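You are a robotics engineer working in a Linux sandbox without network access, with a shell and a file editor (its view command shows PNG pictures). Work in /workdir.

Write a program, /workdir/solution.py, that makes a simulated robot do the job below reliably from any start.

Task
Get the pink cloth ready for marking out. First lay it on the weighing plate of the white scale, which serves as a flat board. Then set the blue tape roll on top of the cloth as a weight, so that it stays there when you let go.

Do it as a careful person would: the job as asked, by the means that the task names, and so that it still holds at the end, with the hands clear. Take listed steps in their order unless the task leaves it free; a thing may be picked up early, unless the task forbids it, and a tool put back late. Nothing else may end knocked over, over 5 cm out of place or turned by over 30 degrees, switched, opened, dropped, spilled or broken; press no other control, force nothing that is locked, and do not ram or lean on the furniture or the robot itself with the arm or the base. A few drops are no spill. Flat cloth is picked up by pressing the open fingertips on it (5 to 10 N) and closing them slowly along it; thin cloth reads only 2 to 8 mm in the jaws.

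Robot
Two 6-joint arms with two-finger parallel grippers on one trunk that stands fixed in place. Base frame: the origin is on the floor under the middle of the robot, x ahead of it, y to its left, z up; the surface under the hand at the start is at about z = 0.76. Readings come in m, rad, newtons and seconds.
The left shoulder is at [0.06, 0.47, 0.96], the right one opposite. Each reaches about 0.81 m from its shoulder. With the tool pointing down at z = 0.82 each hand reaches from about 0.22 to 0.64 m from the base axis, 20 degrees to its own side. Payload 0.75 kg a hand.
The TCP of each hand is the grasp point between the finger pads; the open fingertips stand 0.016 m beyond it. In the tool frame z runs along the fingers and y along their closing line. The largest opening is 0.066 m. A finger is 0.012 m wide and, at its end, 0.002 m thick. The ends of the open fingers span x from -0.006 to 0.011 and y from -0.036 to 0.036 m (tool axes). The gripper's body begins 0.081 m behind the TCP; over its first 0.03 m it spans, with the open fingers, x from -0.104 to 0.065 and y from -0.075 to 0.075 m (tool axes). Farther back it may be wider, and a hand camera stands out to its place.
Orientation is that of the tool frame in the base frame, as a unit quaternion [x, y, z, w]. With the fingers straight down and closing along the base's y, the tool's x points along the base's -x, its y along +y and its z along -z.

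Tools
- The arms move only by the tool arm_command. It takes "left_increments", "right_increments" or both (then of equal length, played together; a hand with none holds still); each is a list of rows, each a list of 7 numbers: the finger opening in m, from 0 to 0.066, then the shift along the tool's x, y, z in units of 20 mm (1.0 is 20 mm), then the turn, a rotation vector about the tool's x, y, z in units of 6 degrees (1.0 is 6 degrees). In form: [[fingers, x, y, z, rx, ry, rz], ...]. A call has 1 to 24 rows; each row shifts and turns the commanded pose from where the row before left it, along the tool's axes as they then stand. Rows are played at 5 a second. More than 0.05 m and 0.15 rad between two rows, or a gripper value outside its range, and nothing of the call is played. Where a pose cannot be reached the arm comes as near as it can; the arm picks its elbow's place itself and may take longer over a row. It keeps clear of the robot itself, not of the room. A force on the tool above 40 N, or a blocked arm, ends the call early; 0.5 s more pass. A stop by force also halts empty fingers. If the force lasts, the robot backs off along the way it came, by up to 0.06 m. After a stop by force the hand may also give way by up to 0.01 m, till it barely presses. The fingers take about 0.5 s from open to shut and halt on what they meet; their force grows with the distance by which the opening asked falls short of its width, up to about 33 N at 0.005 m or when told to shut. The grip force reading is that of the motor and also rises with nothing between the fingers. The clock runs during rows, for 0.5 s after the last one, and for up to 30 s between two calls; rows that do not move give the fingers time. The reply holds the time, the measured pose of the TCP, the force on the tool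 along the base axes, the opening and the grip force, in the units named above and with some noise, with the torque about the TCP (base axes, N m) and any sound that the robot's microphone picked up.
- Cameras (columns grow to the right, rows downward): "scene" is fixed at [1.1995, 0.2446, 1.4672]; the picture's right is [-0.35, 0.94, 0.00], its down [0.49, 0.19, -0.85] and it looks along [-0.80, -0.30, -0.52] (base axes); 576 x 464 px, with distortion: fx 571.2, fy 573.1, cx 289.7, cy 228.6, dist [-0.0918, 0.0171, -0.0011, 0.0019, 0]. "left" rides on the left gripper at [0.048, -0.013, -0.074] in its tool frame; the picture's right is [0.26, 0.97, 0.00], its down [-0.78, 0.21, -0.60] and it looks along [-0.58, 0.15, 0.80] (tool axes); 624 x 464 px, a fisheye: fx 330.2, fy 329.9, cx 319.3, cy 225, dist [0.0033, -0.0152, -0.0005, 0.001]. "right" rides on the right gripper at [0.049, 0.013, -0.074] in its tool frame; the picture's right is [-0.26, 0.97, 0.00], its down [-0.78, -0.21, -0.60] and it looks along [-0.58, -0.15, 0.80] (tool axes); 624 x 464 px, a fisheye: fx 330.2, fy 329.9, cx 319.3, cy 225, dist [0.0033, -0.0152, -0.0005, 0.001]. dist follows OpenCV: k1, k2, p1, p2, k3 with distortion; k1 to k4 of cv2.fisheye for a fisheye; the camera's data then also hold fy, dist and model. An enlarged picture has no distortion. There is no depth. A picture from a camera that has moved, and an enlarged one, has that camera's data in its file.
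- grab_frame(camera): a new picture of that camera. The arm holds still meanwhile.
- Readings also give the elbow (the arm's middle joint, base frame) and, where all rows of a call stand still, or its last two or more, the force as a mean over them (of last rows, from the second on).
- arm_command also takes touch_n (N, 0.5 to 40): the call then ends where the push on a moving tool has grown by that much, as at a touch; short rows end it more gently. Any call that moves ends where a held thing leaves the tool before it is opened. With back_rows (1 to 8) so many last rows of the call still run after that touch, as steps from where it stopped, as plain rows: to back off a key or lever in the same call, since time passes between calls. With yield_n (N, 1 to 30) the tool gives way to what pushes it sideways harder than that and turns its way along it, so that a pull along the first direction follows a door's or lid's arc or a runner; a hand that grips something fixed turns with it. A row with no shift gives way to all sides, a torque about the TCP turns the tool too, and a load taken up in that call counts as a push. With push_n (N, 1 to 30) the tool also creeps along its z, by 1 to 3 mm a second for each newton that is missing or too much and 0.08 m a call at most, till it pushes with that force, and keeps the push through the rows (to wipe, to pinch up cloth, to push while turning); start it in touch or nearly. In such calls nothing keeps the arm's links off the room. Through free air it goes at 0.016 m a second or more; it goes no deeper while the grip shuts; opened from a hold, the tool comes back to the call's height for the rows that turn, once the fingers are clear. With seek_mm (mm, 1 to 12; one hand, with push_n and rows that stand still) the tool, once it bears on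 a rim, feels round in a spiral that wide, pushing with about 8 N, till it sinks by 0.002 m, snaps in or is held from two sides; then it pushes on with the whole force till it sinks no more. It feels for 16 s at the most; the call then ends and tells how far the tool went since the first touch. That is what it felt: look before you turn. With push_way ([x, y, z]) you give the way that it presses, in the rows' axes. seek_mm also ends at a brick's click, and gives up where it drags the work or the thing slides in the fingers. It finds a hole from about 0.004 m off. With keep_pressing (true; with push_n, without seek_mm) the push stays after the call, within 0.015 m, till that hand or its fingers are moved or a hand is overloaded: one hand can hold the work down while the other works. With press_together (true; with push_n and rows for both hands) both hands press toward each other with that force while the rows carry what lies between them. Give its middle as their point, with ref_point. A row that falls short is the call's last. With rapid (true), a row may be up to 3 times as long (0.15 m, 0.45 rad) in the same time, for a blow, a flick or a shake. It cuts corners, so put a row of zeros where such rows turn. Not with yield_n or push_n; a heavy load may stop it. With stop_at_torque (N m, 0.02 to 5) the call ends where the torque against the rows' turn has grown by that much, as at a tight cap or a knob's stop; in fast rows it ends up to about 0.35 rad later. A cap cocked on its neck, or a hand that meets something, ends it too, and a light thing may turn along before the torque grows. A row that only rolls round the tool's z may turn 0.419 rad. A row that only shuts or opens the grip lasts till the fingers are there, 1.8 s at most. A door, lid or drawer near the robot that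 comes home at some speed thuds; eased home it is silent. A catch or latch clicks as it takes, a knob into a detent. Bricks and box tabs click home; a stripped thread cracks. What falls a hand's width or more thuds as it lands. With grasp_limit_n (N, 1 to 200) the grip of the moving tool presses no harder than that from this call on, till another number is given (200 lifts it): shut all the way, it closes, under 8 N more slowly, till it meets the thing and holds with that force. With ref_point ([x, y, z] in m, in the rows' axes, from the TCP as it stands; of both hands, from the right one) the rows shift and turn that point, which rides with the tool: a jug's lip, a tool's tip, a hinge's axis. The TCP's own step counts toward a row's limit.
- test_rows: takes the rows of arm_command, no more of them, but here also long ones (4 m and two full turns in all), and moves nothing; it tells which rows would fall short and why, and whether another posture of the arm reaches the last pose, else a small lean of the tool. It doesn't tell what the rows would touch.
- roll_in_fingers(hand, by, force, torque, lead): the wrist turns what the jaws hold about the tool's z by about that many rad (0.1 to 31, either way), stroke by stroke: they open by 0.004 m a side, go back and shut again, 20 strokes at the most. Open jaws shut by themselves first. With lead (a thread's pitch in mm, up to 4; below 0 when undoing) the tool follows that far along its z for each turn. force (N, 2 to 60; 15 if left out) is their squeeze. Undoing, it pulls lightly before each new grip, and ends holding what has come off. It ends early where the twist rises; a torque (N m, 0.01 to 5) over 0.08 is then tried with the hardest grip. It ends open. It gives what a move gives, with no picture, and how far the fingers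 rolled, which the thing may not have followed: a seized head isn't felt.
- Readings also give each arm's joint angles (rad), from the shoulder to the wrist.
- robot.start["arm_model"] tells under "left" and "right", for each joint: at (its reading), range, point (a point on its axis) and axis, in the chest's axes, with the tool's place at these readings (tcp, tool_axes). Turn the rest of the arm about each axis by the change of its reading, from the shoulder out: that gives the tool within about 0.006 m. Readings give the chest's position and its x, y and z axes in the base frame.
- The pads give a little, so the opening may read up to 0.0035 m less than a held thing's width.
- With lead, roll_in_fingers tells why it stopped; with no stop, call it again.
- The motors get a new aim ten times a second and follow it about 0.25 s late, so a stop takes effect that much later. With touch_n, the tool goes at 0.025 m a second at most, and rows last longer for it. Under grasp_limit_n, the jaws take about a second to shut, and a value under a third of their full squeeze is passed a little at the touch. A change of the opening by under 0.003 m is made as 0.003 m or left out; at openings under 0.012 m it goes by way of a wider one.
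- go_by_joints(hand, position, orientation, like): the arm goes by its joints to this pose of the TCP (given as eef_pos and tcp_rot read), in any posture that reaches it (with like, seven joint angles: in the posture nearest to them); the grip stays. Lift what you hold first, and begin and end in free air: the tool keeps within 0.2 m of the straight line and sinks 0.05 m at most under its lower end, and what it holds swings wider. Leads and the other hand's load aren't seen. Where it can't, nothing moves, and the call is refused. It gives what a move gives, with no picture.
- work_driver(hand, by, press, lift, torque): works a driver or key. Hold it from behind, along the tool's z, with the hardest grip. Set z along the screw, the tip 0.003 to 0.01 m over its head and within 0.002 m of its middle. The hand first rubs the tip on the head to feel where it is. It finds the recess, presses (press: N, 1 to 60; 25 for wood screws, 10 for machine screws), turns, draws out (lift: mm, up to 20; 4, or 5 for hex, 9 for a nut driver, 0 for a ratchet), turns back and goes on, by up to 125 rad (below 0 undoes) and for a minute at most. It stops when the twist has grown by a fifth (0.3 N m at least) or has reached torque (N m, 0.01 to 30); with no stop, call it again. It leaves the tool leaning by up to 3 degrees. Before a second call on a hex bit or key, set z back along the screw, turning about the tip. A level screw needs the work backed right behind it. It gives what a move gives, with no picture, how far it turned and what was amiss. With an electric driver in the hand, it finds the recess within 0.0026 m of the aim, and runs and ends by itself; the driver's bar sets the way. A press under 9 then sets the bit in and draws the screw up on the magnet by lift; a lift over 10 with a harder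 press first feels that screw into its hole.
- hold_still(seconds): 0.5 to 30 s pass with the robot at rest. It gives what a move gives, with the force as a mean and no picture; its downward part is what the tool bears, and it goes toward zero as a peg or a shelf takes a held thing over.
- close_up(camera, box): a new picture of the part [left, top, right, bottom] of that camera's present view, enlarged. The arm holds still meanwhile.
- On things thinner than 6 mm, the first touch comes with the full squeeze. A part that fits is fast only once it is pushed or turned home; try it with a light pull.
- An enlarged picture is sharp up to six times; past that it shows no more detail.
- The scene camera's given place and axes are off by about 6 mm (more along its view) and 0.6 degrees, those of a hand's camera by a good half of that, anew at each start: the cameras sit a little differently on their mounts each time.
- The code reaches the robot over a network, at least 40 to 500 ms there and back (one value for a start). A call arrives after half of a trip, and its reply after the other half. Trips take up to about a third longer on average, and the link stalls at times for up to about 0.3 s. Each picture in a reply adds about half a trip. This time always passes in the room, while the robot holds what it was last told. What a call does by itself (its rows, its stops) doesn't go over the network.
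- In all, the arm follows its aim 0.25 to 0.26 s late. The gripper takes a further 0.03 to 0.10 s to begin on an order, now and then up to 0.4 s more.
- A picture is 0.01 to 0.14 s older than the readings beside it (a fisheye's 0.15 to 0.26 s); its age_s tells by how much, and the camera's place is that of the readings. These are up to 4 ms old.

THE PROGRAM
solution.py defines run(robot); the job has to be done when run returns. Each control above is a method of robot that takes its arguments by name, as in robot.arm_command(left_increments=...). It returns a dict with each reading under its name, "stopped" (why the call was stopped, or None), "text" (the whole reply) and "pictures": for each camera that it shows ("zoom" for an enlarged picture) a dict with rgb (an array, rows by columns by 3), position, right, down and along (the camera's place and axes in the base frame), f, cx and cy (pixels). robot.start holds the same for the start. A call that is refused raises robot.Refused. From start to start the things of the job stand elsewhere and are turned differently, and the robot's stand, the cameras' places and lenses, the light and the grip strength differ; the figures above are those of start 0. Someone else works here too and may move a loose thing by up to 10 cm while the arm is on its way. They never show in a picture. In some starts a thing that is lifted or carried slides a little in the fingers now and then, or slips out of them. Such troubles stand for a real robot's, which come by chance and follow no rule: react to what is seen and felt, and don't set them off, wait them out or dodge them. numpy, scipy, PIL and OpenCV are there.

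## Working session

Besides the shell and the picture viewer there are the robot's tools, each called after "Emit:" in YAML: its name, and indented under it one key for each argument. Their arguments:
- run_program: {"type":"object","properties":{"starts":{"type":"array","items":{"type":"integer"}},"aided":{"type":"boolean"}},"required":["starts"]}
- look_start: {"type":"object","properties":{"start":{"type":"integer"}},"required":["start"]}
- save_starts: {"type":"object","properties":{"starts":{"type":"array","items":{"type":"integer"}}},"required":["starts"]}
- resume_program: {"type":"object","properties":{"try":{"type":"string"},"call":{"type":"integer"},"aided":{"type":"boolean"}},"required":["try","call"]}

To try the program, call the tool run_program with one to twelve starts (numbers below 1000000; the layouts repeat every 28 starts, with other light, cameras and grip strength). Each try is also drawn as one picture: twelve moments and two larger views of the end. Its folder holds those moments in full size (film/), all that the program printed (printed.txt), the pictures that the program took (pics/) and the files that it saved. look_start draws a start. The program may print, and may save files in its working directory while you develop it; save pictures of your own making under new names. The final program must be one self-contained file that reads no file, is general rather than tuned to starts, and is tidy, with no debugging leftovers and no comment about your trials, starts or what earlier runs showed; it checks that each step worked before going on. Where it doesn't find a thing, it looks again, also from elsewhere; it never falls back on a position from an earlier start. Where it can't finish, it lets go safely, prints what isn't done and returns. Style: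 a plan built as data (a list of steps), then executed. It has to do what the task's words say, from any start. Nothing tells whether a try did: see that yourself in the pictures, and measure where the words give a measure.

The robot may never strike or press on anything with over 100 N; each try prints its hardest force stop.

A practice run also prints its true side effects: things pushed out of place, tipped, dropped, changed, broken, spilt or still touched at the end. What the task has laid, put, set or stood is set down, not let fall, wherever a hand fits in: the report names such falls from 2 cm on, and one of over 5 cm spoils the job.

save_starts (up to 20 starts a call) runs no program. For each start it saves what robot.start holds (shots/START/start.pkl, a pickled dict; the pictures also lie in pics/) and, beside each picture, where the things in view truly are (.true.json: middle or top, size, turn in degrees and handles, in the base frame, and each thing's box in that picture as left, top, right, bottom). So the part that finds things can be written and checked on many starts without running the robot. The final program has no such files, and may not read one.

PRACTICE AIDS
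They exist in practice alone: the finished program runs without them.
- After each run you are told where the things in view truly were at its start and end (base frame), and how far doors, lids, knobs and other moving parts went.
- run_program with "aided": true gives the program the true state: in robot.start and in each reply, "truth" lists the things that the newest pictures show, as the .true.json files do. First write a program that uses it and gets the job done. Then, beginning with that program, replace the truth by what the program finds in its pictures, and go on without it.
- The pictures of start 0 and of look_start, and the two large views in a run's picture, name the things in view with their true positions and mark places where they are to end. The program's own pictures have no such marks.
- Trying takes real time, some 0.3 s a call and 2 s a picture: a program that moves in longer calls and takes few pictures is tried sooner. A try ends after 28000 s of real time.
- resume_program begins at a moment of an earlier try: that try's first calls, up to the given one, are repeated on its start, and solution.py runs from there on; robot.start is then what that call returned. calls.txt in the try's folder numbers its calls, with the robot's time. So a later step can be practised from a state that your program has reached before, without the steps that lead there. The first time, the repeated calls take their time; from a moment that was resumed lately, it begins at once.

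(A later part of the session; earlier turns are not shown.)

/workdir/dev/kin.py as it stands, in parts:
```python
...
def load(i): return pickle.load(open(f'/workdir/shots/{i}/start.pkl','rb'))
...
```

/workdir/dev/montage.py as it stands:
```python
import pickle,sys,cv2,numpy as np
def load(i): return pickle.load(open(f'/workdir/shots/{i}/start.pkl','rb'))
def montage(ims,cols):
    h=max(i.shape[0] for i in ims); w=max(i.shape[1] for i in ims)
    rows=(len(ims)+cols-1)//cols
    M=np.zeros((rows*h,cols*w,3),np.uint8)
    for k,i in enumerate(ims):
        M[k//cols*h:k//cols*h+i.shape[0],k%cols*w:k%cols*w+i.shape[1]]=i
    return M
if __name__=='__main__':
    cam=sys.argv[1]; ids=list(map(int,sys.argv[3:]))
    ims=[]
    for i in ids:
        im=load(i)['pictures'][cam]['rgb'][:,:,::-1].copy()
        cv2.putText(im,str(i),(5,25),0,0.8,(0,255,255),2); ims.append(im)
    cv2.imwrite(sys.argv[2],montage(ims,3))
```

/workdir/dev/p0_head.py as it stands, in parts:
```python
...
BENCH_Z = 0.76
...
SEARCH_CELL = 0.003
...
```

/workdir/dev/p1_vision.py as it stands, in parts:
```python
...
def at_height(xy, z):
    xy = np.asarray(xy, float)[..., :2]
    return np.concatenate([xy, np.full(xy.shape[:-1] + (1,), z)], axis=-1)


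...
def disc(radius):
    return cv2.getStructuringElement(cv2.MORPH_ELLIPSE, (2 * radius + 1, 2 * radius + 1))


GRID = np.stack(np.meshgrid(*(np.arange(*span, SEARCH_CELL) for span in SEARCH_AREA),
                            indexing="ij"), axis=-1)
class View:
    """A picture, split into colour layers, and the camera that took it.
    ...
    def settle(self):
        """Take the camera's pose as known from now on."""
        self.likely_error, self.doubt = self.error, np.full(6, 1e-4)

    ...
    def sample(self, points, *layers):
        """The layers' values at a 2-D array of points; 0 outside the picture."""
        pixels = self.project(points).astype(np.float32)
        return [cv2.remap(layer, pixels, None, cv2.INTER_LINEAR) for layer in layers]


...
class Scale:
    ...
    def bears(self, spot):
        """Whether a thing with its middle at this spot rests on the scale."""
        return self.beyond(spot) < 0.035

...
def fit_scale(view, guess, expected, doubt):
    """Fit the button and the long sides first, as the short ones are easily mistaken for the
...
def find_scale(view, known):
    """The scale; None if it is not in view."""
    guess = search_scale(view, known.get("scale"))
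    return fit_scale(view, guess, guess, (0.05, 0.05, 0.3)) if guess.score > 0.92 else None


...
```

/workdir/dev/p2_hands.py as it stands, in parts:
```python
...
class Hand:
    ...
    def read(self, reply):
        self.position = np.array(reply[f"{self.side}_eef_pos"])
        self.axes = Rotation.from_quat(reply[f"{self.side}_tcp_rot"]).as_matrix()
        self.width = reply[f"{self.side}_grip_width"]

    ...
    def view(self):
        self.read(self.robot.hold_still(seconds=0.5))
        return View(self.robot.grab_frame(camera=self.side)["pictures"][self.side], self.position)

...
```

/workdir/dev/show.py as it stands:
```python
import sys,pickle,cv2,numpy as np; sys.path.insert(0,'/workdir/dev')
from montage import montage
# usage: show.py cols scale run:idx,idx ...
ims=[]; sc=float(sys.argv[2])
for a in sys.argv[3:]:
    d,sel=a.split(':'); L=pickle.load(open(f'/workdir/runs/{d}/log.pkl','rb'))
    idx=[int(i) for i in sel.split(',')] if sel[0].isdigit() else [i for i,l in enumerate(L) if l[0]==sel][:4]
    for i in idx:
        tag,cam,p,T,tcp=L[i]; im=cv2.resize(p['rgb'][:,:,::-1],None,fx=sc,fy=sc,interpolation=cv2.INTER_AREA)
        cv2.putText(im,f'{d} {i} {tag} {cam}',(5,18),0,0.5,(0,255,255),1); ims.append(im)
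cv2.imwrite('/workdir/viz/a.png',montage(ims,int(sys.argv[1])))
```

View /workdir/viz/a.png

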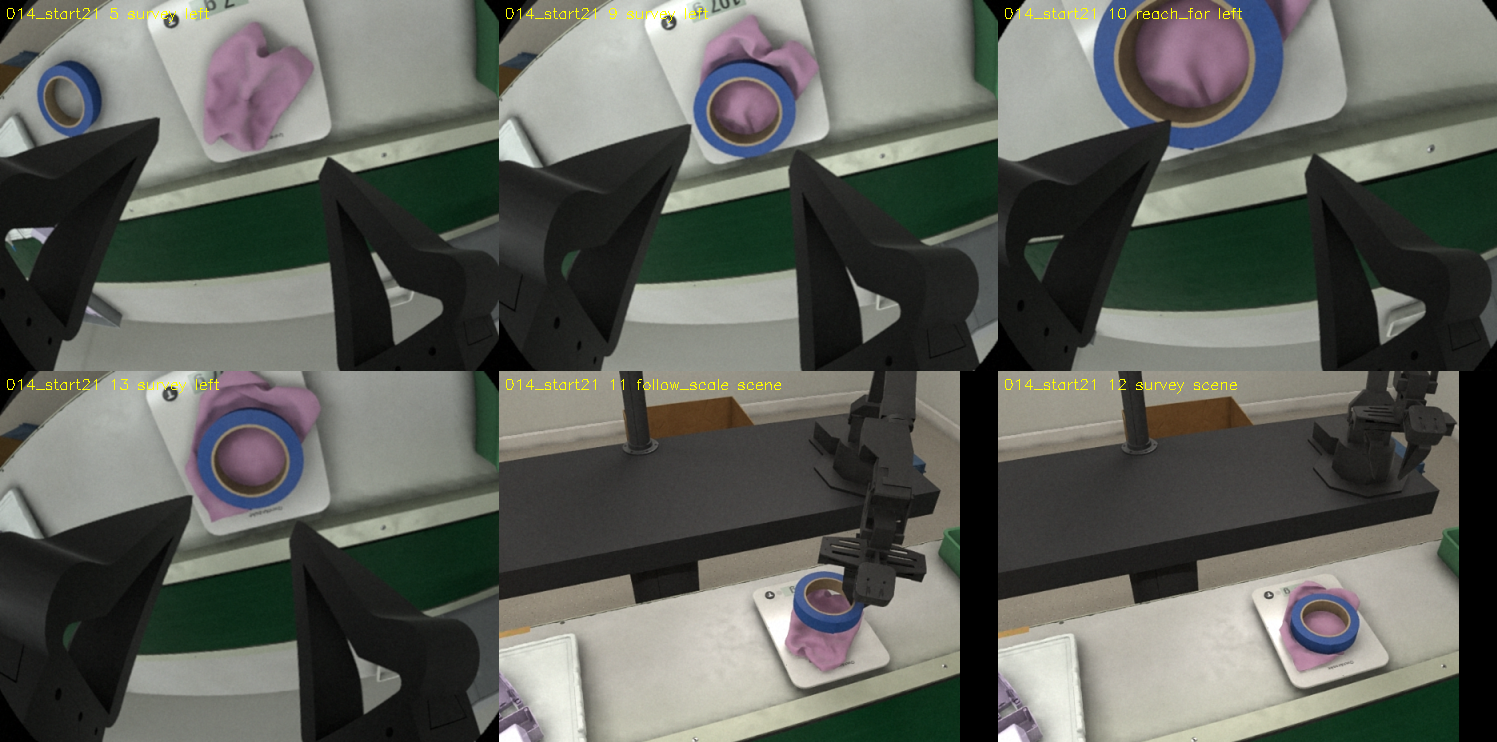

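```bash
cd /workdir && sed -i 's/tag,cam,p,T,tcp=L\[i\];/tag,cam,p,T,tcp=L[i][:5];/' dev/show.py && python3 dev/show.py 4 0.62 015_start117:12,13,15,17,63,65,66,67 015_start105:hover_roll 015_start109:hover_roll; for d in runs/01[245]_*; do echo -n "$d: "; grep -B1 -A0 "^  follow_scale" $d/trace.txt | grep see | cut -c1-45 | tr '\n' ' '; echo; done | grep see
```

```text
runs/012_start34:     see scene scale [-6.5 -1.3] s=0.85 [ 0. -     see scene scale [-6.5 -1.3] s=0.83 [ 0.   
runs/015_start117:     see scene scale [32.5 -5.6] s=1.13 [ 0. -     see scene scale [34.4 -5.8] s=1.15 [-0. -     see scene scale [34.5 -5.5] s=1.12 [-0. -     see scene scale [34.7 -5.5] s=1.12 [-0. -     see scene scale [34.6 -5.7] s=1.12 [-0. -     see scene scale [34.6 -5.5] s=1.11 [-0. -     see scene scale [35.  -5.3] s=1.08 [-0.       see scene scale [34.9 -5.5] s=1.08 [-0. - 
```

View /workdir/viz/a.png

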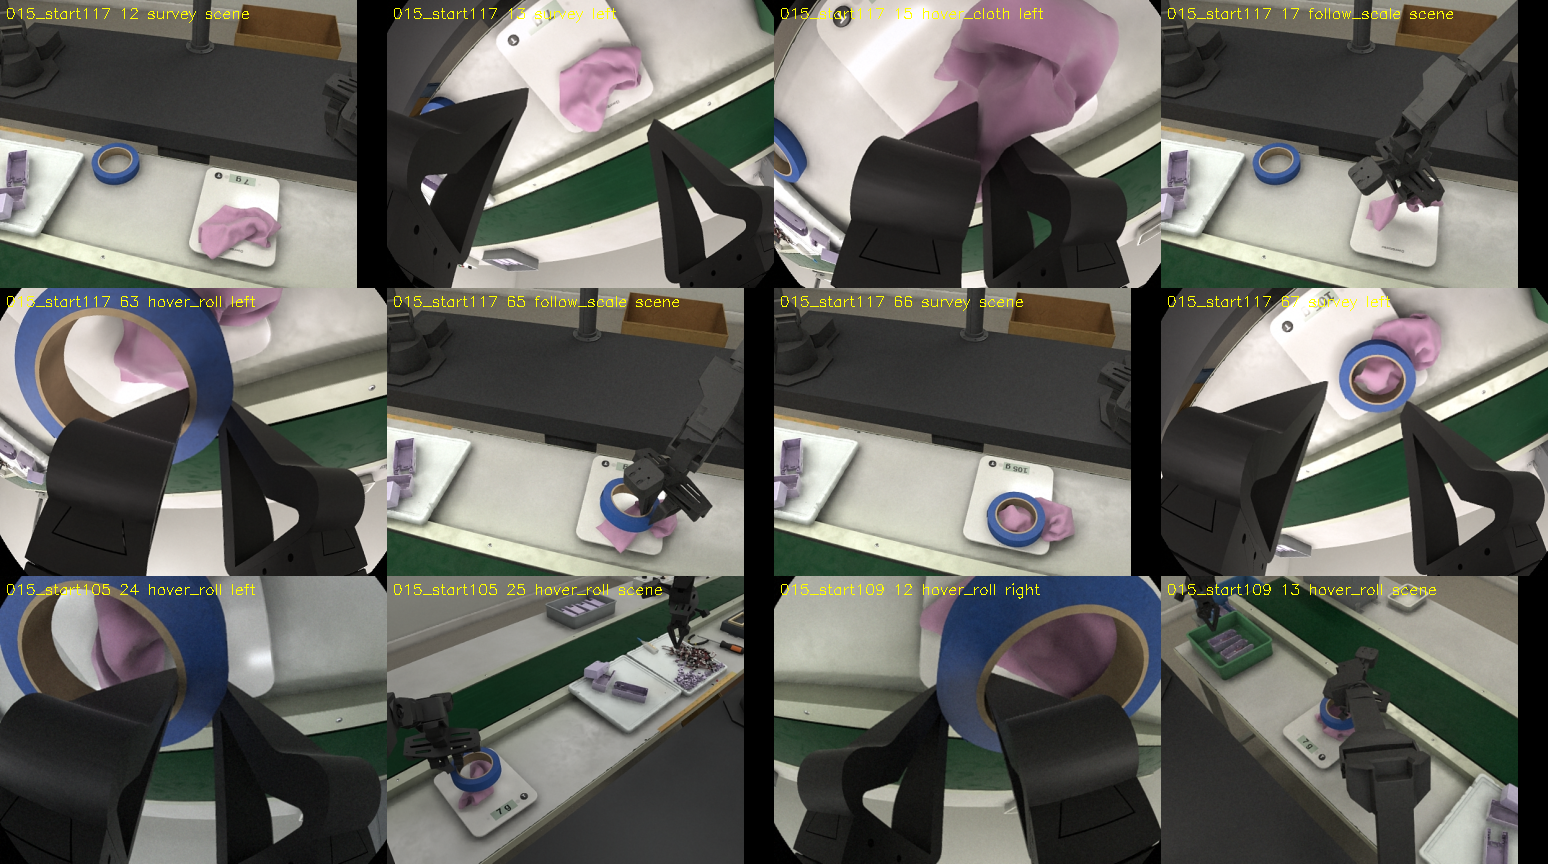

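```bash
cd /workdir && python3 - <<'E'
import pickle,glob,numpy as np
np.set_printoptions(precision=1,suppress=True)
for d in sorted(glob.glob('runs/01[245]_*')):
    L=pickle.load(open(d+'/log.pkl','rb'))
    for i,l in enumerate(L):
        if l[0]=='follow_scale' and l[3]['masking tape']['centre'][2]>0.8:
            k=l[3]['masking tape']; c=l[3]['pink cloth']
            j=[j for j in range(i) if L[j][0]=='survey'][-1]; c0=L[j][3]['pink cloth']
            low=k['centre'][2]-0.0125*np.cos(np.radians(k['tilt']))-0.056*np.sin(np.radians(k['tilt']))
            print(d[5:],'ring z %.3f tilt %s low %.3f'%(k['centre'][2],k['tilt'],low),'cloth top',c0.get('top'),c0.get('size'),'moved',(np.array(c['centre'])-c0['centre'])*1000)
E
grep -B12 -A6 "Setback: stopped" runs/015_start105/trace.txt | cut -c1-150
```

```text
012_start23 ring z 0.841 tilt 2 low 0.827 cloth top None None moved [0. 0. 0.]
012_start29 ring z 0.838 tilt 4 low 0.822 cloth top None None moved [0. 0. 0.]
012_start29 ring z 0.851 tilt 6 low 0.833 cloth top None None moved [3. 6. 1.]
012_start31 ring z 0.844 tilt 1 low 0.831 cloth top None None moved [0. 0. 0.]
012_start31 ring z 0.854 tilt 5 low 0.837 cloth top None None moved [ 2. 11.  1.]
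012_start31 ring z 0.856 tilt 5 low 0.839 cloth top None None moved [-1. 34. 24.]
012_start34 ring z 0.847 tilt 2 low 0.833 cloth top None None moved [0. 0. 0.]
012_start34 ring z 0.846 tilt 4 low 0.830 cloth top None None moved [27. 10. 18.]
012_start34 ring z 0.842 tilt 4 low 0.826 cloth top None None moved [ 4. 16. 23.]
012_start34 ring z 0.855 tilt 4 low 0.839 cloth top None None moved [10.  8. 35.]
012_start34 ring z 0.840 tilt 3 low 0.825 cloth top None None moved [24. -1. 27.]
012_start35 ring z 0.835 tilt 3 low 0.820 cloth top None None moved [0. 0. 0.]
012_start36 ring z 0.833 tilt 3 low 0.818 cloth top None None moved [0. 0. 0.]
012_start38 ring z 0.844 tilt 2 low 0.830 cloth top None None moved [0. 0. 0.]
012_start39 ring z 0.841 tilt 1 low 0.828 cloth top None None moved [0. 0. 0.]
012_start42 ring z 0.835 tilt 2 low 0.821 cloth top None None moved [ 1.  0. -1.]
012_start43 ring z 0.845 tilt 1 low 0.832 cloth top None None moved [0. 0. 0.]
012_start45 ring z 0.850 tilt 6 low 0.832 cloth top None None moved [0. 0. 0.]
012_start45 ring z 0.856 tilt 3 low 0.841 cloth top None None moved [-6.  7.  4.]
012_start46 ring z 0.842 tilt 5 low 0.825 cloth top None None moved [0. 0. 0.]
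014_start19 ring z 0.845 tilt 1 low 0.832 cloth top None None moved [0. 0. 0.]
014_start20 ring z 0.834 tilt 5 low 0.817 cloth top None None moved [0. 0. 0.]
014_start20 ring z 0.839 tilt 4 low 0.823 cloth top None None moved [-6.  6.  2.]
014_start21 ring z 0.838 tilt 10 low 0.816 cloth top None None moved [0. 0. 0.]
014_start21 ring z 0.838 tilt 1 low 0.825 cloth top None None moved [-6.  2.  1.]
014_start22 ring z 0.844 tilt 1 low 0.831 cloth top None None moved [0. 0. 0.]
014_start24 ring z 0.841 tilt 2 low 0.827 cloth top None None moved [0. 0. 0.]
014_start25 ring z 0.835 tilt 1 low 0.822 cloth top None None moved [0. 0. 0.]
014_start26 ring z 0.843 tilt 1 low 0.830 cloth top None None moved [0. 0. 0.]
014_start31 ring z 0.846 tilt 2 low 0.832 cloth top None None moved [0. 0. 0.]
014_start31 ring z 0.850 tilt 3 low 0.835 cloth top None None moved [-2.  1.  2.]
014_start34 ring z 0.845 tilt 1 low 0.832 cloth top None None moved [0. 0. 0.]
014_start42 ring z 0.841 tilt 1 low 0.828 cloth top None None moved [0. 0. 0.]
014_start45 ring z 0.848 tilt 2 low 0.834 cloth top None None moved [0. 0. 0.]
014_start55 ring z 0.839 tilt 1 low 0.826 cloth top None None moved [0. 0. 0.]
015_start101 ring z 0.845 tilt 2 low 0.831 cloth top None None moved [0. 0. 0.]
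015_start105 ring z 0.840 tilt 1 low 0.827 cloth top None None moved [0. 0. 0.]
015_start109 ring z 0.835 tilt 1 low 0.822 cloth top None None moved [0. 0. 0.]
015_start110 ring z 0.842 tilt 1 low 0.829 cloth top None None moved [0. 0. 0.]
015_start111 ring z 0.840 tilt 2 low 0.826 cloth top None None moved [0. 0. 0.]
015_start114 ring z 0.844 tilt 1 low 0.831 cloth top None None moved [0. 0. 0.]
015_start115 ring z 0.844 tilt 1 low 0.831 cloth top None None moved [0. 0. 0.]
015_start117 ring z 0.837 tilt 13 low 0.812 cloth top None None moved [ 7. 39. -3.]
015_start118 ring z 0.844 tilt 1 low 0.831 cloth top None None moved [0. 0. 0.]
015_start119 ring z 0.840 tilt 0 low 0.828 cloth top None None moved [0. 0. 0.]
  grip_roll      t=179.6 l p=[ 0.4082 -0.047   0.8099] lag=[-1.2  0.3  3.2] F=[-6.2, 11.5, 4.3] w=0.055 
  grip_roll      t=180.6 l p=[ 0.4087 -0.0475  0.8055] lag=[-0.7 -0.2  2.8] F=[-5.2, 8.2, 4.3] w=0.055 
  grip_roll      t=181.5 l p=[ 0.4086 -0.0477  0.8014] lag=[-0.8 -0.4  2.7] F=[-5.1, 9.1, 5.0] w=0.055 
  grip_roll      t=182.4 l p=[ 0.4092 -0.0479  0.7984] lag=[-0.2 -0.6  3.7] F=[-3.4, 5.2, 4.5] w=0.055 
  grip_roll      t=183.5 l p=[ 0.4097 -0.0474  0.7945] lag=[ 0.3 -0.1  3.8] F=[-4.0, 6.4, 5.6] w=0.055 
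  grip_roll      t=184.4 l p=[ 0.4098 -0.047   0.7893] lag=[0.4 0.3 2.6] F=[-6.0, 9.2, 5.4] w=0.055 
  grip_roll      t=185.3 l p=[ 0.4093 -0.0464  0.7834] lag=[-0.1  0.9  0.7] F=[-10.4, 16.0, 5.1] w=0.055 
  grip_roll      t=186.5 l p=[ 0.4105 -0.0464  0.7827] lag=[ 1.1  0.9 -0. ] F=[-9.3, 14.9, 4.9] w=0.04 
  grip_roll      t=187.4 l p=[ 0.411  -0.0476  0.7831] lag=[ 1.6 -0.3  0.4] F=[-3.2, 4.1, 4.0] w=0.0279 
  grip_roll      t=188.7 l p=[ 0.4113 -0.0478  0.7833] lag=[ 1.9 -0.5  0.6] F=[-7.4, 11.0, 3.3] w=0.018 
  carry          t=190.5 l p=[ 0.4068 -0.0398  0.7966] lag=[ -2.6   7.5 -29.1] F=[0.7, -1.0, -10.1] w=0.0178 
  carry          t=192.3 l p=[ 0.4081 -0.0421  0.8284] lag=[ -1.3   5.2 -27. ] F=[-2.7, 4.2, -0.8] w=0.0 stopped in row 3 (left hand): the held thing 
>>> Setback: stopped in row 3 (left hand): the held thing left the tool; the commanded pose is now the measured one
  carry          t=193.4 l p=[ 0.4081 -0.0422  0.8285] lag=[ 0.  -0.1  0.1] F=[-2.7, 4.3, -1.2] w=0.0251 
  carry          t=194.6 l p=[ 0.4081 -0.0422  0.8285] lag=[ 0.  -0.1  0.1] F=[-2.6, 4.5, -1.5] w=0.04 
  carry          t=197.3 l p=[ 0.4055 -0.0378  0.8994] lag=[ -2.6   4.3 -20.5] F=[-0.9, 0.3, -8.6] w=0.04 
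  carry          t=198.6 l p=[ 0.4061 -0.0387  0.9196] lag=[ -2.    3.4 -20.9] F=[-0.1, 0.9, -7.9] w=0.04 
  survey         t=202.3 l p=[0.3017 0.3573 0.9991] lag=[ 1.7 -2.7 -0.9] F=[11.8, -6.4, 1.2] w=0.04 
    see scene scale [-6.5 -7.5] s=1.84 [-0.  0.  0.] [-0. -0.  0.]
--
  grip_roll      t=220.6 l p=[ 0.4009 -0.0398  0.8012] lag=[ 0.1 -2.3  9.1] F=[-3.9, 7.5, 5.2] w=0.055 
  grip_roll      t=221.5 l p=[ 0.4013 -0.0404  0.7979] lag=[ 0.5 -2.9  9.8] F=[-2.0, 4.8, 5.3] w=0.055 
  grip_roll      t=222.4 l p=[ 0.4012 -0.0404  0.7936] lag=[ 0.4 -2.9  9.5] F=[-2.4, 3.9, 5.3] w=0.055 
  grip_roll      t=223.3 l p=[ 0.4012 -0.0403  0.7901] lag=[ 0.4 -2.8 10. ] F=[-2.0, 2.1, 5.4] w=0.055 
  grip_roll      t=224.3 l p=[ 0.4014 -0.0403  0.7862] lag=[ 0.6 -2.8 10.1] F=[-1.8, 2.5, 5.0] w=0.055 
  grip_roll      t=225.4 l p=[ 0.4019 -0.0398  0.7857] lag=[ 1.1 -2.3  9.6] F=[-2.7, 4.0, 5.3] w=0.04 
  grip_roll      t=226.5 l p=[ 0.4022 -0.0407  0.7853] lag=[ 1.4 -3.2  9.2] F=[3.5, -5.4, 4.4] w=0.0279 
  grip_roll      t=227.8 l p=[ 0.4024 -0.0405  0.7852] lag=[ 1.6 -3.   9.1] F=[-6.5, 8.8, 3.8] w=0.0176 
  carry          t=229.6 l p=[ 0.3981 -0.0304  0.7951] lag=[ -2.7   7.1 -21.9] F=[1.9, -2.7, -10.6] w=0.0176 
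  carry          t=231.1 l p=[ 0.3985 -0.0314  0.8258] lag=[ -2.3   6.1 -22.2] F=[-0.3, 0.5, -10.3] w=0.0176 
  carry          t=232.4 l p=[ 0.411  -0.0033  0.8324] lag=[ -0.6   1.1 -15.9] F=[12.8, -20.9, -5.9] w=0.0176 
  carry          t=234.3 l p=[0.4184 0.0304 0.8312] lag=[ -2.6  -1.2 -10.8] F=[-1.5, 1.4, -0.6] w=0.0 stopped in row 3 (left hand): the held thing lef
>>> Setback: stopped in row 3 (left hand): the held thing left the tool; the commanded pose is now the measured one
  carry          t=235.5 l p=[0.4189 0.0306 0.8313] lag=[0.5 0.2 0.1] F=[-2.1, 3.7, -0.7] w=0.0251 
  carry          t=236.4 l p=[0.4186 0.0304 0.8313] lag=[0.2 0.  0.1] F=[-1.8, 0.2, 1.0] w=0.04 
  carry          t=238.9 l p=[0.4172 0.0326 0.9006] lag=[ -1.2   2.2 -19.3] F=[-0.1, 0.8, -8.6] w=0.04 
  carry          t=240.0 l p=[0.4172 0.0329 0.9209] lag=[ -1.2   2.5 -18.4] F=[-0.7, 0.1, -8.2] w=0.04 
  survey         t=243.2 l p=[0.3009 0.3545 0.9973] lag=[ 0.9 -5.5 -2.7] F=[11.5, -6.4, 2.0] w=0.04 
    see scene scale [-6.5 -7.6] s=1.83 [-0.  0.  0.] [-0. -0.  0.]
```

```bash
cd /workdir && cat > dev/ev11.py <<'E'
import re,glob,sys,numpy as np
np.set_printoptions(precision=0,suppress=True,linewidth=200)
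num=lambda s:np.array([float(x) for x in s.split()])
lay=[];rel=[];ring=[]
for d in sorted(sum([glob.glob(a) for a in sys.argv[1:]],[])):
    if d.endswith(('012_start42','011_start23','start9')): continue
    L=open(d+'/trace.txt').read().split('\n'); prev=None; g=None; nl=0; nr=0; laid=False
    for l in L:
        if l.startswith('GRIP'):
            g=(l.split()[1][0],num(re.search(r'\[(.*?)\]',l).group(1)),'cloth' if 'cloth' in l else 'roll',num(re.search(r'(?:cloth|roll) \[(.*?)\]',l).group(1))); laid=False
        if 'lay_cloth' in l or 'set_down_roll' in l: laid=True
        if l.startswith('SURVEY'): sv={k:num(v) for k,v in re.findall(r'(scale|cloth|roll) \[(.*?)\]',l)}
        if l.startswith('  est'): est=[num(x) for x in re.findall(r'\[(.*?)\]',l)]
        if l.startswith('  TRUE'):
            t=[num(x) for x in re.findall(r'\[([^\[\]]*?)\]',l)[:2]]
            if g and laid and g[2]=='cloth':
                nl+=1
                (lay if nl==1 else rel).append((d[5:],g,t[0][:2],est[0],psv))
            if g and laid and g[2]=='roll':
                nr+=1
                if nr==1: ring.append((d[5:],g,prev[0][:2],t[0][:2],t[1][:2],est,pest))
            g=None; prev=t; psv=sv; pest=est
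for h in 'lr':
    A=[x for x in lay if x[1][0]==h]
    for x in A: print(x[0][-8:],h,x[1][1],'pinch err',x[1][3],'true',x[2],'est-true',x[3]-x[2],'scale err',x[4]['scale'],'survey cloth err',x[4]['cloth'])
    print(h,'first lay mean',np.mean([x[2] for x in A],0),'sd',np.std([x[2] for x in A],0),'pinch err mean',np.mean([x[1][3] for x in A],0),'est-true',np.mean([x[3]-x[2] for x in A],0),np.std([x[3]-x[2] for x in A],0))
    A=[x for x in ring if x[1][0]==h]
    for n,f in (('ring-cloth0',lambda x:x[3]+x[4]-x[2]),('cloth shift',lambda x:x[3]-x[2]),('ring-cloth',lambda x:x[4]),('cloth-plate',lambda x:x[3]),('ring-plate',lambda x:x[3]+x[4]),('est-true cloth',lambda x:x[5][0]-x[3])):
        v=np.array([f(x) for x in A]); print('  ',h,len(A),n,v.mean(0),v.std(0),'max %.0f'%np.hypot(*v.T).max())
E
python3 dev/ev11.py 'runs/01[1245]_*'; grep -B8 -A8 "Setback: stopped" runs/015_start114/trace.txt | cut -c1-170
```

```text
1_start2 l [ 36. -51. -41.] pinch err [7. 1.] true [-1.  1.] est-true [1. 0.] scale err [ 6. -2.] survey cloth err [5. 3.]
1_start5 l [ 18. -52. -44.] pinch err [-2.  7.] true [ 4. -4.] est-true [ 7. -1.] scale err [1. 0.] survey cloth err [-2.  4.]
_start31 l [ 20. -51. -62.] pinch err [-0.  3.] true [ 8. -6.] est-true [ 2. -1.] scale err [ 4. -2.] survey cloth err [5. 0.]
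_start34 l [ 18. -56. -58.] pinch err [-8. 19.] true [ -2. -12.] est-true [-6.  4.] scale err [-5.  3.] survey cloth err [ 2. 12.]
_start35 l [ 18. -52. -53.] pinch err [-2.  3.] true [3. 4.] est-true [8. 0.] scale err [-1.  2.] survey cloth err [ 1. -1.]
_start38 l [ 26. -54. -70.] pinch err [-0. 10.] true [ 1. -4.] est-true [ 6. -6.] scale err [2. 2.] survey cloth err [ 3. 14.]
_start43 l [ 26. -47. -40.] pinch err [2. 9.] true [ 8. -7.] est-true [-14.   2.] scale err [5. 1.] survey cloth err [7. 6.]
_start19 l [ 30. -55. -62.] pinch err [ 2. -6.] true [-1. 10.] est-true [1. 0.] scale err [ 0. -4.] survey cloth err [-1. -9.]
_start20 l [ 22. -58. -49.] pinch err [-11.  -2.] true [-10.  -9.] est-true [ 9. -2.] scale err [ 4. -2.] survey cloth err [ -9. -13.]
_start21 l [ 28. -48. -37.] pinch err [ 1. -1.] true [1. 1.] est-true [ 4. -1.] scale err [ 6. -6.] survey cloth err [ 4. -7.]
_start22 l [ 28. -54. -75.] pinch err [0. 4.] true [-10.  -9.] est-true [4. 1.] scale err [-8.  2.] survey cloth err [0. 1.]
_start26 l [ 26. -48. -41.] pinch err [3. 5.] true [ 1. -8.] est-true [5. 1.] scale err [ 1. -0.] survey cloth err [4. 4.]
_start31 l [ 20. -52. -62.] pinch err [1. 0.] true [4. 1.] est-true [5. 0.] scale err [ 3. -5.] survey cloth err [ 4. -3.]
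_start34 l [ 22. -55. -62.] pinch err [ 2. 15.] true [-12.  -6.] est-true [ 7. -3.] scale err [-6.  1.] survey cloth err [9. 9.]
start105 l [ 22. -49. -37.] pinch err [-13.  11.] true [ 7. -4.] est-true [ 8. -7.] scale err [-4. -0.] survey cloth err [-14.   8.]
start110 l [ 22. -48. -41.] pinch err [-4. 13.] true [  3. -16.] est-true [11. -8.] scale err [-1.  2.] survey cloth err [-5. 16.]
start114 l [ 30. -52. -42.] pinch err [ 3. 13.] true [ -6. -17.] est-true [ 8. -3.] scale err [ 1. -2.] survey cloth err [10. 10.]
start115 l [ 20. -52. -58.] pinch err [0. 1.] true [ 4. -7.] est-true [ 3. -4.] scale err [ 7. -4.] survey cloth err [ 3. -2.]
start117 l [ 18. -51. -44.] pinch err [5. 9.] true [ 10. -15.] est-true [ 3. -5.] scale err [5. 0.] survey cloth err [8. 7.]
start118 l [ 28. -55. -66.] pinch err [-2.  9.] true [ -7. -10.] est-true [ 2. -3.] scale err [-4. -3.] survey cloth err [-2.  2.]
start119 l [ 16. -52. -45.] pinch err [-6.  9.] true [  4. -16.] est-true [12. -7.] scale err [ 2. -0.] survey cloth err [-4.  8.]
l first lay mean [ 0. -6.] sd [6. 7.] pinch err mean [-1.  6.] est-true [ 4. -2.] [6. 3.]
   l 27 ring-cloth0 [ 5. -1.] [10.  5.] max 37
   l 27 cloth shift [-5.  3.] [ 4. 10.] max 54
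   l 27 ring-cloth [11. -4.] [11. 11.] max 50
   l 27 cloth-plate [-8.  3.] [11. 14.] max 67
   l 27 ring-plate [ 3. -1.] [14.  9.] max 41
   l 27 est-true cloth [1. 3.] [8. 7.] max 21
1_start0 r [36. 42. 59.] pinch err [-2. -3.] true [-1. -3.] est-true [2. 1.] scale err [-6.  2.] survey cloth err [-6.  6.]
_start13 r [36. 41. 58.] pinch err [-0. -1.] true [ 0. -4.] est-true [2. 0.] scale err [ 4. -0.] survey cloth err [2. 2.]
_start16 r [24. 46. 73.] pinch err [-4.  1.] true [-2.  4.] est-true [3. 1.] scale err [-7.  5.] survey cloth err [-10.   1.]
1_start4 r [24. 29. 48.] pinch err [-0. -6.] true [-4.  2.] est-true [5. 7.] scale err [-1.  0.] survey cloth err [ 1. -7.]
_start23 r [32. 44. 62.] pinch err [ -4. -12.] true [-4.  6.] est-true [ 1. -2.] scale err [-1.  1.] survey cloth err [ 1. -7.]
_start29 r [30. 41. 60.] pinch err [ 7. -2.] true [ -1. -11.] est-true [ 1. -1.] scale err [ 8. -1.] survey cloth err [8. 1.]
_start36 r [20. 41. 60.] pinch err [2. 7.] true [ -5. -17.] est-true [ 2. -2.] scale err [-3.  0.] survey cloth err [-2.  4.]
_start39 r [14. 37. 58.] pinch err [-11.   1.] true [ 1. -3.] est-true [1. 4.] scale err [-5.  2.] survey cloth err [-14.   0.]
_start45 r [32. 43. 62.] pinch err [ -8. -27.] true [ 3. 19.] est-true [11. -2.] scale err [-4.  1.] survey cloth err [-3. 11.]
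_start46 r [32. 41. 60.] pinch err [-1. -1.] true [-3.  0.] est-true [10. -2.] scale err [1. 7.] survey cloth err [-0.  2.]
_start24 r [16. 41. 61.] pinch err [-2.  3.] true [  5. -10.] est-true [1. 0.] scale err [-2.  1.] survey cloth err [-1.  5.]
_start25 r [22. 36. 54.] pinch err [ 4. -3.] true [-9. -3.] est-true [0. 2.] scale err [2. 0.] survey cloth err [ 4. -8.]
_start42 r [22. 46. 68.] pinch err [-3.  4.] true [ 8. -8.] est-true [ 6. -5.] scale err [-2. -1.] survey cloth err [-5. 11.]
_start45 r [32. 46. 62.] pinch err [-4. -2.] true [-11.   3.] est-true [0. 2.] scale err [-4. -0.] survey cloth err [-3.  9.]
_start55 r [28. 41. 59.] pinch err [  2. -10.] true [-10.  -5.] est-true [ 4. -1.] scale err [  0. -12.] survey cloth err [ 1. -7.]
start101 r [32. 45. 62.] pinch err [-3. -7.] true [-3.  0.] est-true [0. 3.] scale err [ 1. -1.] survey cloth err [2. 6.]
start109 r [22. 37. 54.] pinch err [0. 2.] true [ 2. -4.] est-true [0. 0.] scale err [5. 0.] survey cloth err [-4. -0.]
start111 r [30. 41. 59.] pinch err [-2. -8.] true [  5. -11.] est-true [6. 2.] scale err [-1. -9.] survey cloth err [-1. -2.]
r first lay mean [-2. -2.] sd [5. 8.] pinch err mean [-2. -3.] est-true [3. 0.] [3. 3.]
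   r 12 ring-cloth0 [3. 1.] [6. 7.] max 20
   r 12 cloth shift [-4.  0.] [4. 5.] max 14
   r 12 ring-cloth [7. 0.] [ 7. 11.] max 22
   r 12 cloth-plate [-7. -3.] [8. 9.] max 21
   r 12 ring-plate [ 0. -2.] [ 8. 11.] max 26
   r 12 est-true cloth [2. 4.] [ 8. 10.] max 20
  set_down_roll  t=264.8 l p=[0.439  0.1876 0.8107] lag=[ 2.7 -3.3  6.1] F=[2.5, -1.6, 4.9] w=0.0155 
  set_down_roll  t=265.9 l p=[0.439  0.1879 0.8072] lag=[ 2.7 -3.   6.6] F=[3.5, -1.2, 5.7] w=0.0155 
  set_down_roll  t=266.9 l p=[0.4394 0.1871 0.8042] lag=[ 3.1 -3.8  7.6] F=[-0.5, -1.0, 7.5] w=0.0155 
  set_down_roll  t=267.9 l p=[0.4403 0.1866 0.8038] lag=[ 4.  -4.3 11.2] F=[0.2, -0.8, 9.2] w=0.0155 
  set_down_roll  t=269.0 l p=[0.4413 0.186  0.8007] lag=[ 5.  -4.9 12.1] F=[0.4, -0.3, 11.3] w=0.0155 
  set_down_roll  t=270.0 l p=[0.4428 0.1852 0.8003] lag=[ 6.5 -5.7 15.7] F=[-1.1, 1.2, 13.6] w=0.0155 
  set_down_roll  t=271.1 l p=[0.4445 0.1849 0.7998] lag=[ 8.2 -6.  19.2] F=[-5.2, 5.2, 16.3] w=0.0155 
  set_down_roll  t=272.1 l p=[0.4433 0.1843 0.7966] lag=[ 7.  -6.6 16. ] F=[-1.4, 0.8, 1.7] w=0.0281 stopped in row 1 (left hand): the force on the tool passed its limit 
>>> Setback: stopped in row 1 (left hand): the force on the tool passed its limit at 40 N (the readings are from after the stop); the commanded pose is now the measured o
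  set_down_roll  t=275.6 l p=[0.4392 0.1873 0.9041] lag=[ -4.1   3.  -15.9] F=[-1.2, 0.4, -9.9] w=0.0284 
  set_down_roll  t=276.8 l p=[0.4399 0.1871 0.9214] lag=[ -3.4   2.8 -14.5] F=[-2.1, 0.4, -10.0] w=0.0284 
  survey         t=279.3 l p=[0.3033 0.3579 0.998 ] lag=[ 3.3 -2.1 -2. ] F=[10.4, -6.2, 1.5] w=0.0284 
    see scene scale [-7.5  0.2] s=1.70 [ 0. -0.  0.] [-0.  0.  0.]
    see scene cloth [ 4.2 -1.4] s=1.00 [ 0. -0.  0.] [-0.  0.  0.]
    see scene roll [-8.4 -0.5] s=0.97 z=0.802 sl=[-3.5 -1.2] [0. 0. 0.] [-0.  0. -0.]
  survey         t=282.9 l p=[0.3664 0.1965 1.0028] lag=[0.3 4.8 2.8] F=[-12.2, 11.9, -5.6] w=0.0284 
    see left scale [ 2. -7.] s=1.58 [-0.  0.  1.] [-1.2 -0.5  0. ]
```

```bash
cd /workdir && cat > dev/ev12a.py <<'E'
# cache close survey views (settled) as grids for cloth experiments
import glob,pickle,numpy as np,sys
from multiprocessing import Pool
exec(''.join(open(f'/workdir/dev/{p}.py').read() for p in ('p0_head','p1_vision')))
def job(d):
    out=[]; log=pickle.load(open(d+'/log.pkl','rb')); ss=None
    for i,l in enumerate(log):
        if l[0]!='survey': continue
        T=l[3]
        if 'kitchen scale' not in T or 'pink cloth' not in T: continue
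        sc=T['kitchen scale']; tr=Scale(np.array(sc['centre'][:2]),np.radians(sc['yaw']+90),1)
        c=np.array(T['pink cloth']['centre']); k=np.array(T['masking tape']['centre'])
        if l[1]=='scene':
            v=View(l[2]); ss=find_scale(v,{'scale':tr}); s=ss
        else:
            if ss is None or not tr.bears(c[:2]): continue
            v=View(l[2],l[4]); s=find_scale(v,{'scale':ss})
            if s is None: continue
            s=fit_scale(v,s,ss,(0.008,0.008,0.01)); v.settle()
        if s is None or norm(s.middle-tr.middle)>0.025: continue
        for a in ('light','green'): delattr(v,a)
        out.append(dict(name=f'{d[-12:]}:{i}',cam=l[1],view={k_:(x.astype(np.float16) if k_ in('pink','blue','seen') else x) for k_,x in vars(v).items()},c=c[:2]+s.middle-tr.middle,on=bool(tr.bears(c[:2])),ring=norm(c[:2]-k[:2])<0.07,k=k[:2]+s.middle-tr.middle))
    return out
if __name__=='__main__':
    ds=[d for d in sorted(glob.glob('/workdir/runs/01[1245]_*')) if not d.endswith('012_start42')]
    with Pool(4) as p: R=sum(p.map(job,ds),[])
    pickle.dump(R,open('/workdir/dev/cloth_views.pkl','wb')); print(len(R))
E
nproc; time python3 dev/ev12a.py
```

```text
2
341
real	2m33.615s
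user	4m41.909s
sys	0m7.204s
```

```bash
cd /workdir && cat > dev/ev12.py <<'E'
import pickle,numpy as np
exec(''.join(open(f'/workdir/dev/{p}.py').read() for p in ('p0_head','p1_vision')))
np.set_printoptions(precision=1,suppress=True,linewidth=200)
R=pickle.load(open('/workdir/dev/cloth_views.pkl','rb'))
for r in R:
    v=View.__new__(View); vars(v).update({k:(x.astype(np.float32) if k in('pink','blue','seen') else x) for k,x in r['view'].items()}); r['v']=v
def mid(view,z,cap,bw,reach):
    pink, seen, blue = view.sample(at_height(GRID, z), view.pink, view.seen, view.blue)
    _, labels, stats, middles = cv2.connectedComponentsWithStats((pink > 0.5).astype(np.uint8))
    areas = stats[1:, cv2.CC_STAT_AREA] * SEARCH_CELL ** 2
    if areas.max(initial=0) < 0.0008: return None
    close = norm(middles[1:] - middles[1 + areas.argmax()], axis=1) * SEARCH_CELL < 0.11
    pieces = np.isin(labels, 1 + np.flatnonzero(close & (areas > 0.0001))).astype(np.uint8)
    patch = cv2.fillConvexPoly(pieces.copy(), cv2.convexHull(cv2.findNonZero(pieces)), 1)
    if bw:
        p2=pieces|((blue>0.5)&(cv2.dilate(pieces,disc(reach))>0)).astype(np.uint8)
        patch=cv2.fillConvexPoly(p2.copy(), cv2.convexHull(cv2.findNonZero(p2)), 1)
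    w=patch.astype(float)
    if cap: w=np.minimum(cv2.distanceTransform(patch,cv2.DIST_L2,3),cap)
    return np.average(GRID.reshape(-1,2),axis=0,weights=w.ravel())
groups={'hand plate':lambda r:r['cam']!='scene' and not r['ring'],'hand ring':lambda r:r['cam']!='scene' and r['ring'],'scene bench':lambda r:r['cam']=='scene' and not r['on'],'scene plate':lambda r:r['cam']=='scene' and r['on'] and not r['ring'],'scene ring':lambda r:r['cam']=='scene' and r['ring']}
for z,cap,bw,reach in [(0.03,0,0,0),(0.02,0,0,0),(0.04,0,0,0),(0.03,7,0,0),(0.03,99,0,0),(0.03,0,1,3),(0.03,0,1,6),(0.03,0,1,9),(0.03,99,1,6),(0.04,99,1,6),(0.04,0,1,6),(0.035,0,1,9)]:
    s=f'{z} cap{cap} b{bw}/{reach}: '
    for g,f in groups.items():
        E=[(m-r['c'])*1000 for r in R if f(r) for m in [mid(r['v'],BENCH_Z+z,cap,bw,reach)] if m is not None]; E=np.array(E)
        s+=f"| {g} {E.mean(0)} rms {np.sqrt((E**2).sum(1).mean()):.1f} max {np.hypot(*E.T).max():.0f} "
    print(s)
E
python3 dev/ev12.py
```

```text
0.03 cap0 b0/0: | hand plate [ 3.9 -0.6] rms 6.9 max 25 | hand ring [ 1.1 -0.2] rms 21.4 max 82 | scene bench [0.5 3.3] rms 9.9 max 19 | scene plate [ 5.8 -1.1] rms 8.1 max 24 | scene ring [ 5.5 -0.9] rms 17.2 max 35 
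0.02 cap0 b0/0: | hand plate [ 7.2 -3.2] rms 9.8 max 22 | hand ring [ 4.  -2.3] rms 20.0 max 77 | scene bench [-2.2  0.8] rms 5.2 max 10 | scene plate [ 2.4 -0.1] rms 10.4 max 28 | scene ring [ 1.5 -0.1] rms 13.6 max 30 
0.04 cap0 b0/0: | hand plate [0.7 2. ] rms 6.0 max 29 | hand ring [-1.8  1.8] rms 23.8 max 87 | scene bench [3.2 5.7] rms 17.7 max 30 | scene plate [ 9.1 -2. ] rms 13.1 max 26 | scene ring [10.1 -1.9] rms 23.7 max 43 
0.03 cap7 b0/0: | hand plate [ 3.6 -0.7] rms 6.7 max 26 | hand ring [ 0.8 -0.1] rms 21.6 max 82 | scene bench [0.5 3.2] rms 9.8 max 19 | scene plate [ 5.5 -1. ] rms 7.9 max 24 | scene ring [ 5.2 -0.7] rms 17.1 max 35 
0.03 cap99 b0/0: | hand plate [ 3.4 -0.7] rms 6.6 max 26 | hand ring [0.5 0.1] rms 21.6 max 82 | scene bench [0.4 3.1] rms 9.7 max 19 | scene plate [ 5.3 -1. ] rms 7.8 max 25 | scene ring [ 5.  -0.6] rms 17.0 max 35 
0.03 cap0 b1/3: | hand plate [ 3.9 -0.6] rms 6.9 max 25 | hand ring [ 1.2 -0.3] rms 21.2 max 82 | scene bench [0.3 3.2] rms 9.5 max 18 | scene plate [ 5.8 -1.1] rms 8.1 max 24 | scene ring [ 5.9 -1.1] rms 16.3 max 34 
0.03 cap0 b1/6: | hand plate [ 3.9 -0.6] rms 6.9 max 25 | hand ring [ 3. -2.] rms 20.3 max 82 | scene bench [-0.6  2.9] rms 9.1 max 18 | scene plate [ 5.8 -1.1] rms 8.1 max 24 | scene ring [ 5.7 -1.7] rms 13.5 max 29 
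0.03 cap0 b1/9: | hand plate [ 3.9 -0.6] rms 6.9 max 25 | hand ring [ 4.5 -3.6] rms 20.7 max 82 | scene bench [-3.5  1.9] rms 9.8 max 18 | scene plate [ 5.8 -1.1] rms 8.1 max 24 | scene ring [ 5.1 -2. ] rms 11.0 max 22 
0.03 cap99 b1/6: | hand plate [ 3.4 -0.7] rms 6.6 max 26 | hand ring [ 2.7 -1.8] rms 20.5 max 82 | scene bench [-0.6  2.8] rms 8.9 max 18 | scene plate [ 5.3 -1. ] rms 7.8 max 25 | scene ring [ 5.4 -1.4] rms 13.4 max 29 
0.04 cap99 b1/6: | hand plate [0.1 1.9] rms 5.9 max 30 | hand ring [-0.1  0.1] rms 22.5 max 87 | scene bench [2.  5.2] rms 16.4 max 29 | scene plate [ 8.6 -2. ] rms 12.8 max 26 | scene ring [ 9.9 -2.5] rms 20.3 max 38 
0.04 cap0 b1/6: | hand plate [0.7 2. ] rms 6.0 max 29 | hand ring [ 0.2 -0.1] rms 22.3 max 87 | scene bench [2.  5.3] rms 16.6 max 29 | scene plate [ 9.1 -2. ] rms 13.1 max 26 | scene ring [10.3 -2.7] rms 20.5 max 38 
0.035 cap0 b1/9: | hand plate [2.3 0.7] rms 6.2 max 27 | hand ring [ 3.  -2.8] rms 21.3 max 84 | scene bench [-2.3  3.1] rms 12.6 max 23 | scene plate [ 7.5 -1.6] rms 10.0 max 23 | scene ring [ 7.5 -2.4] rms 13.5 max 25 
```

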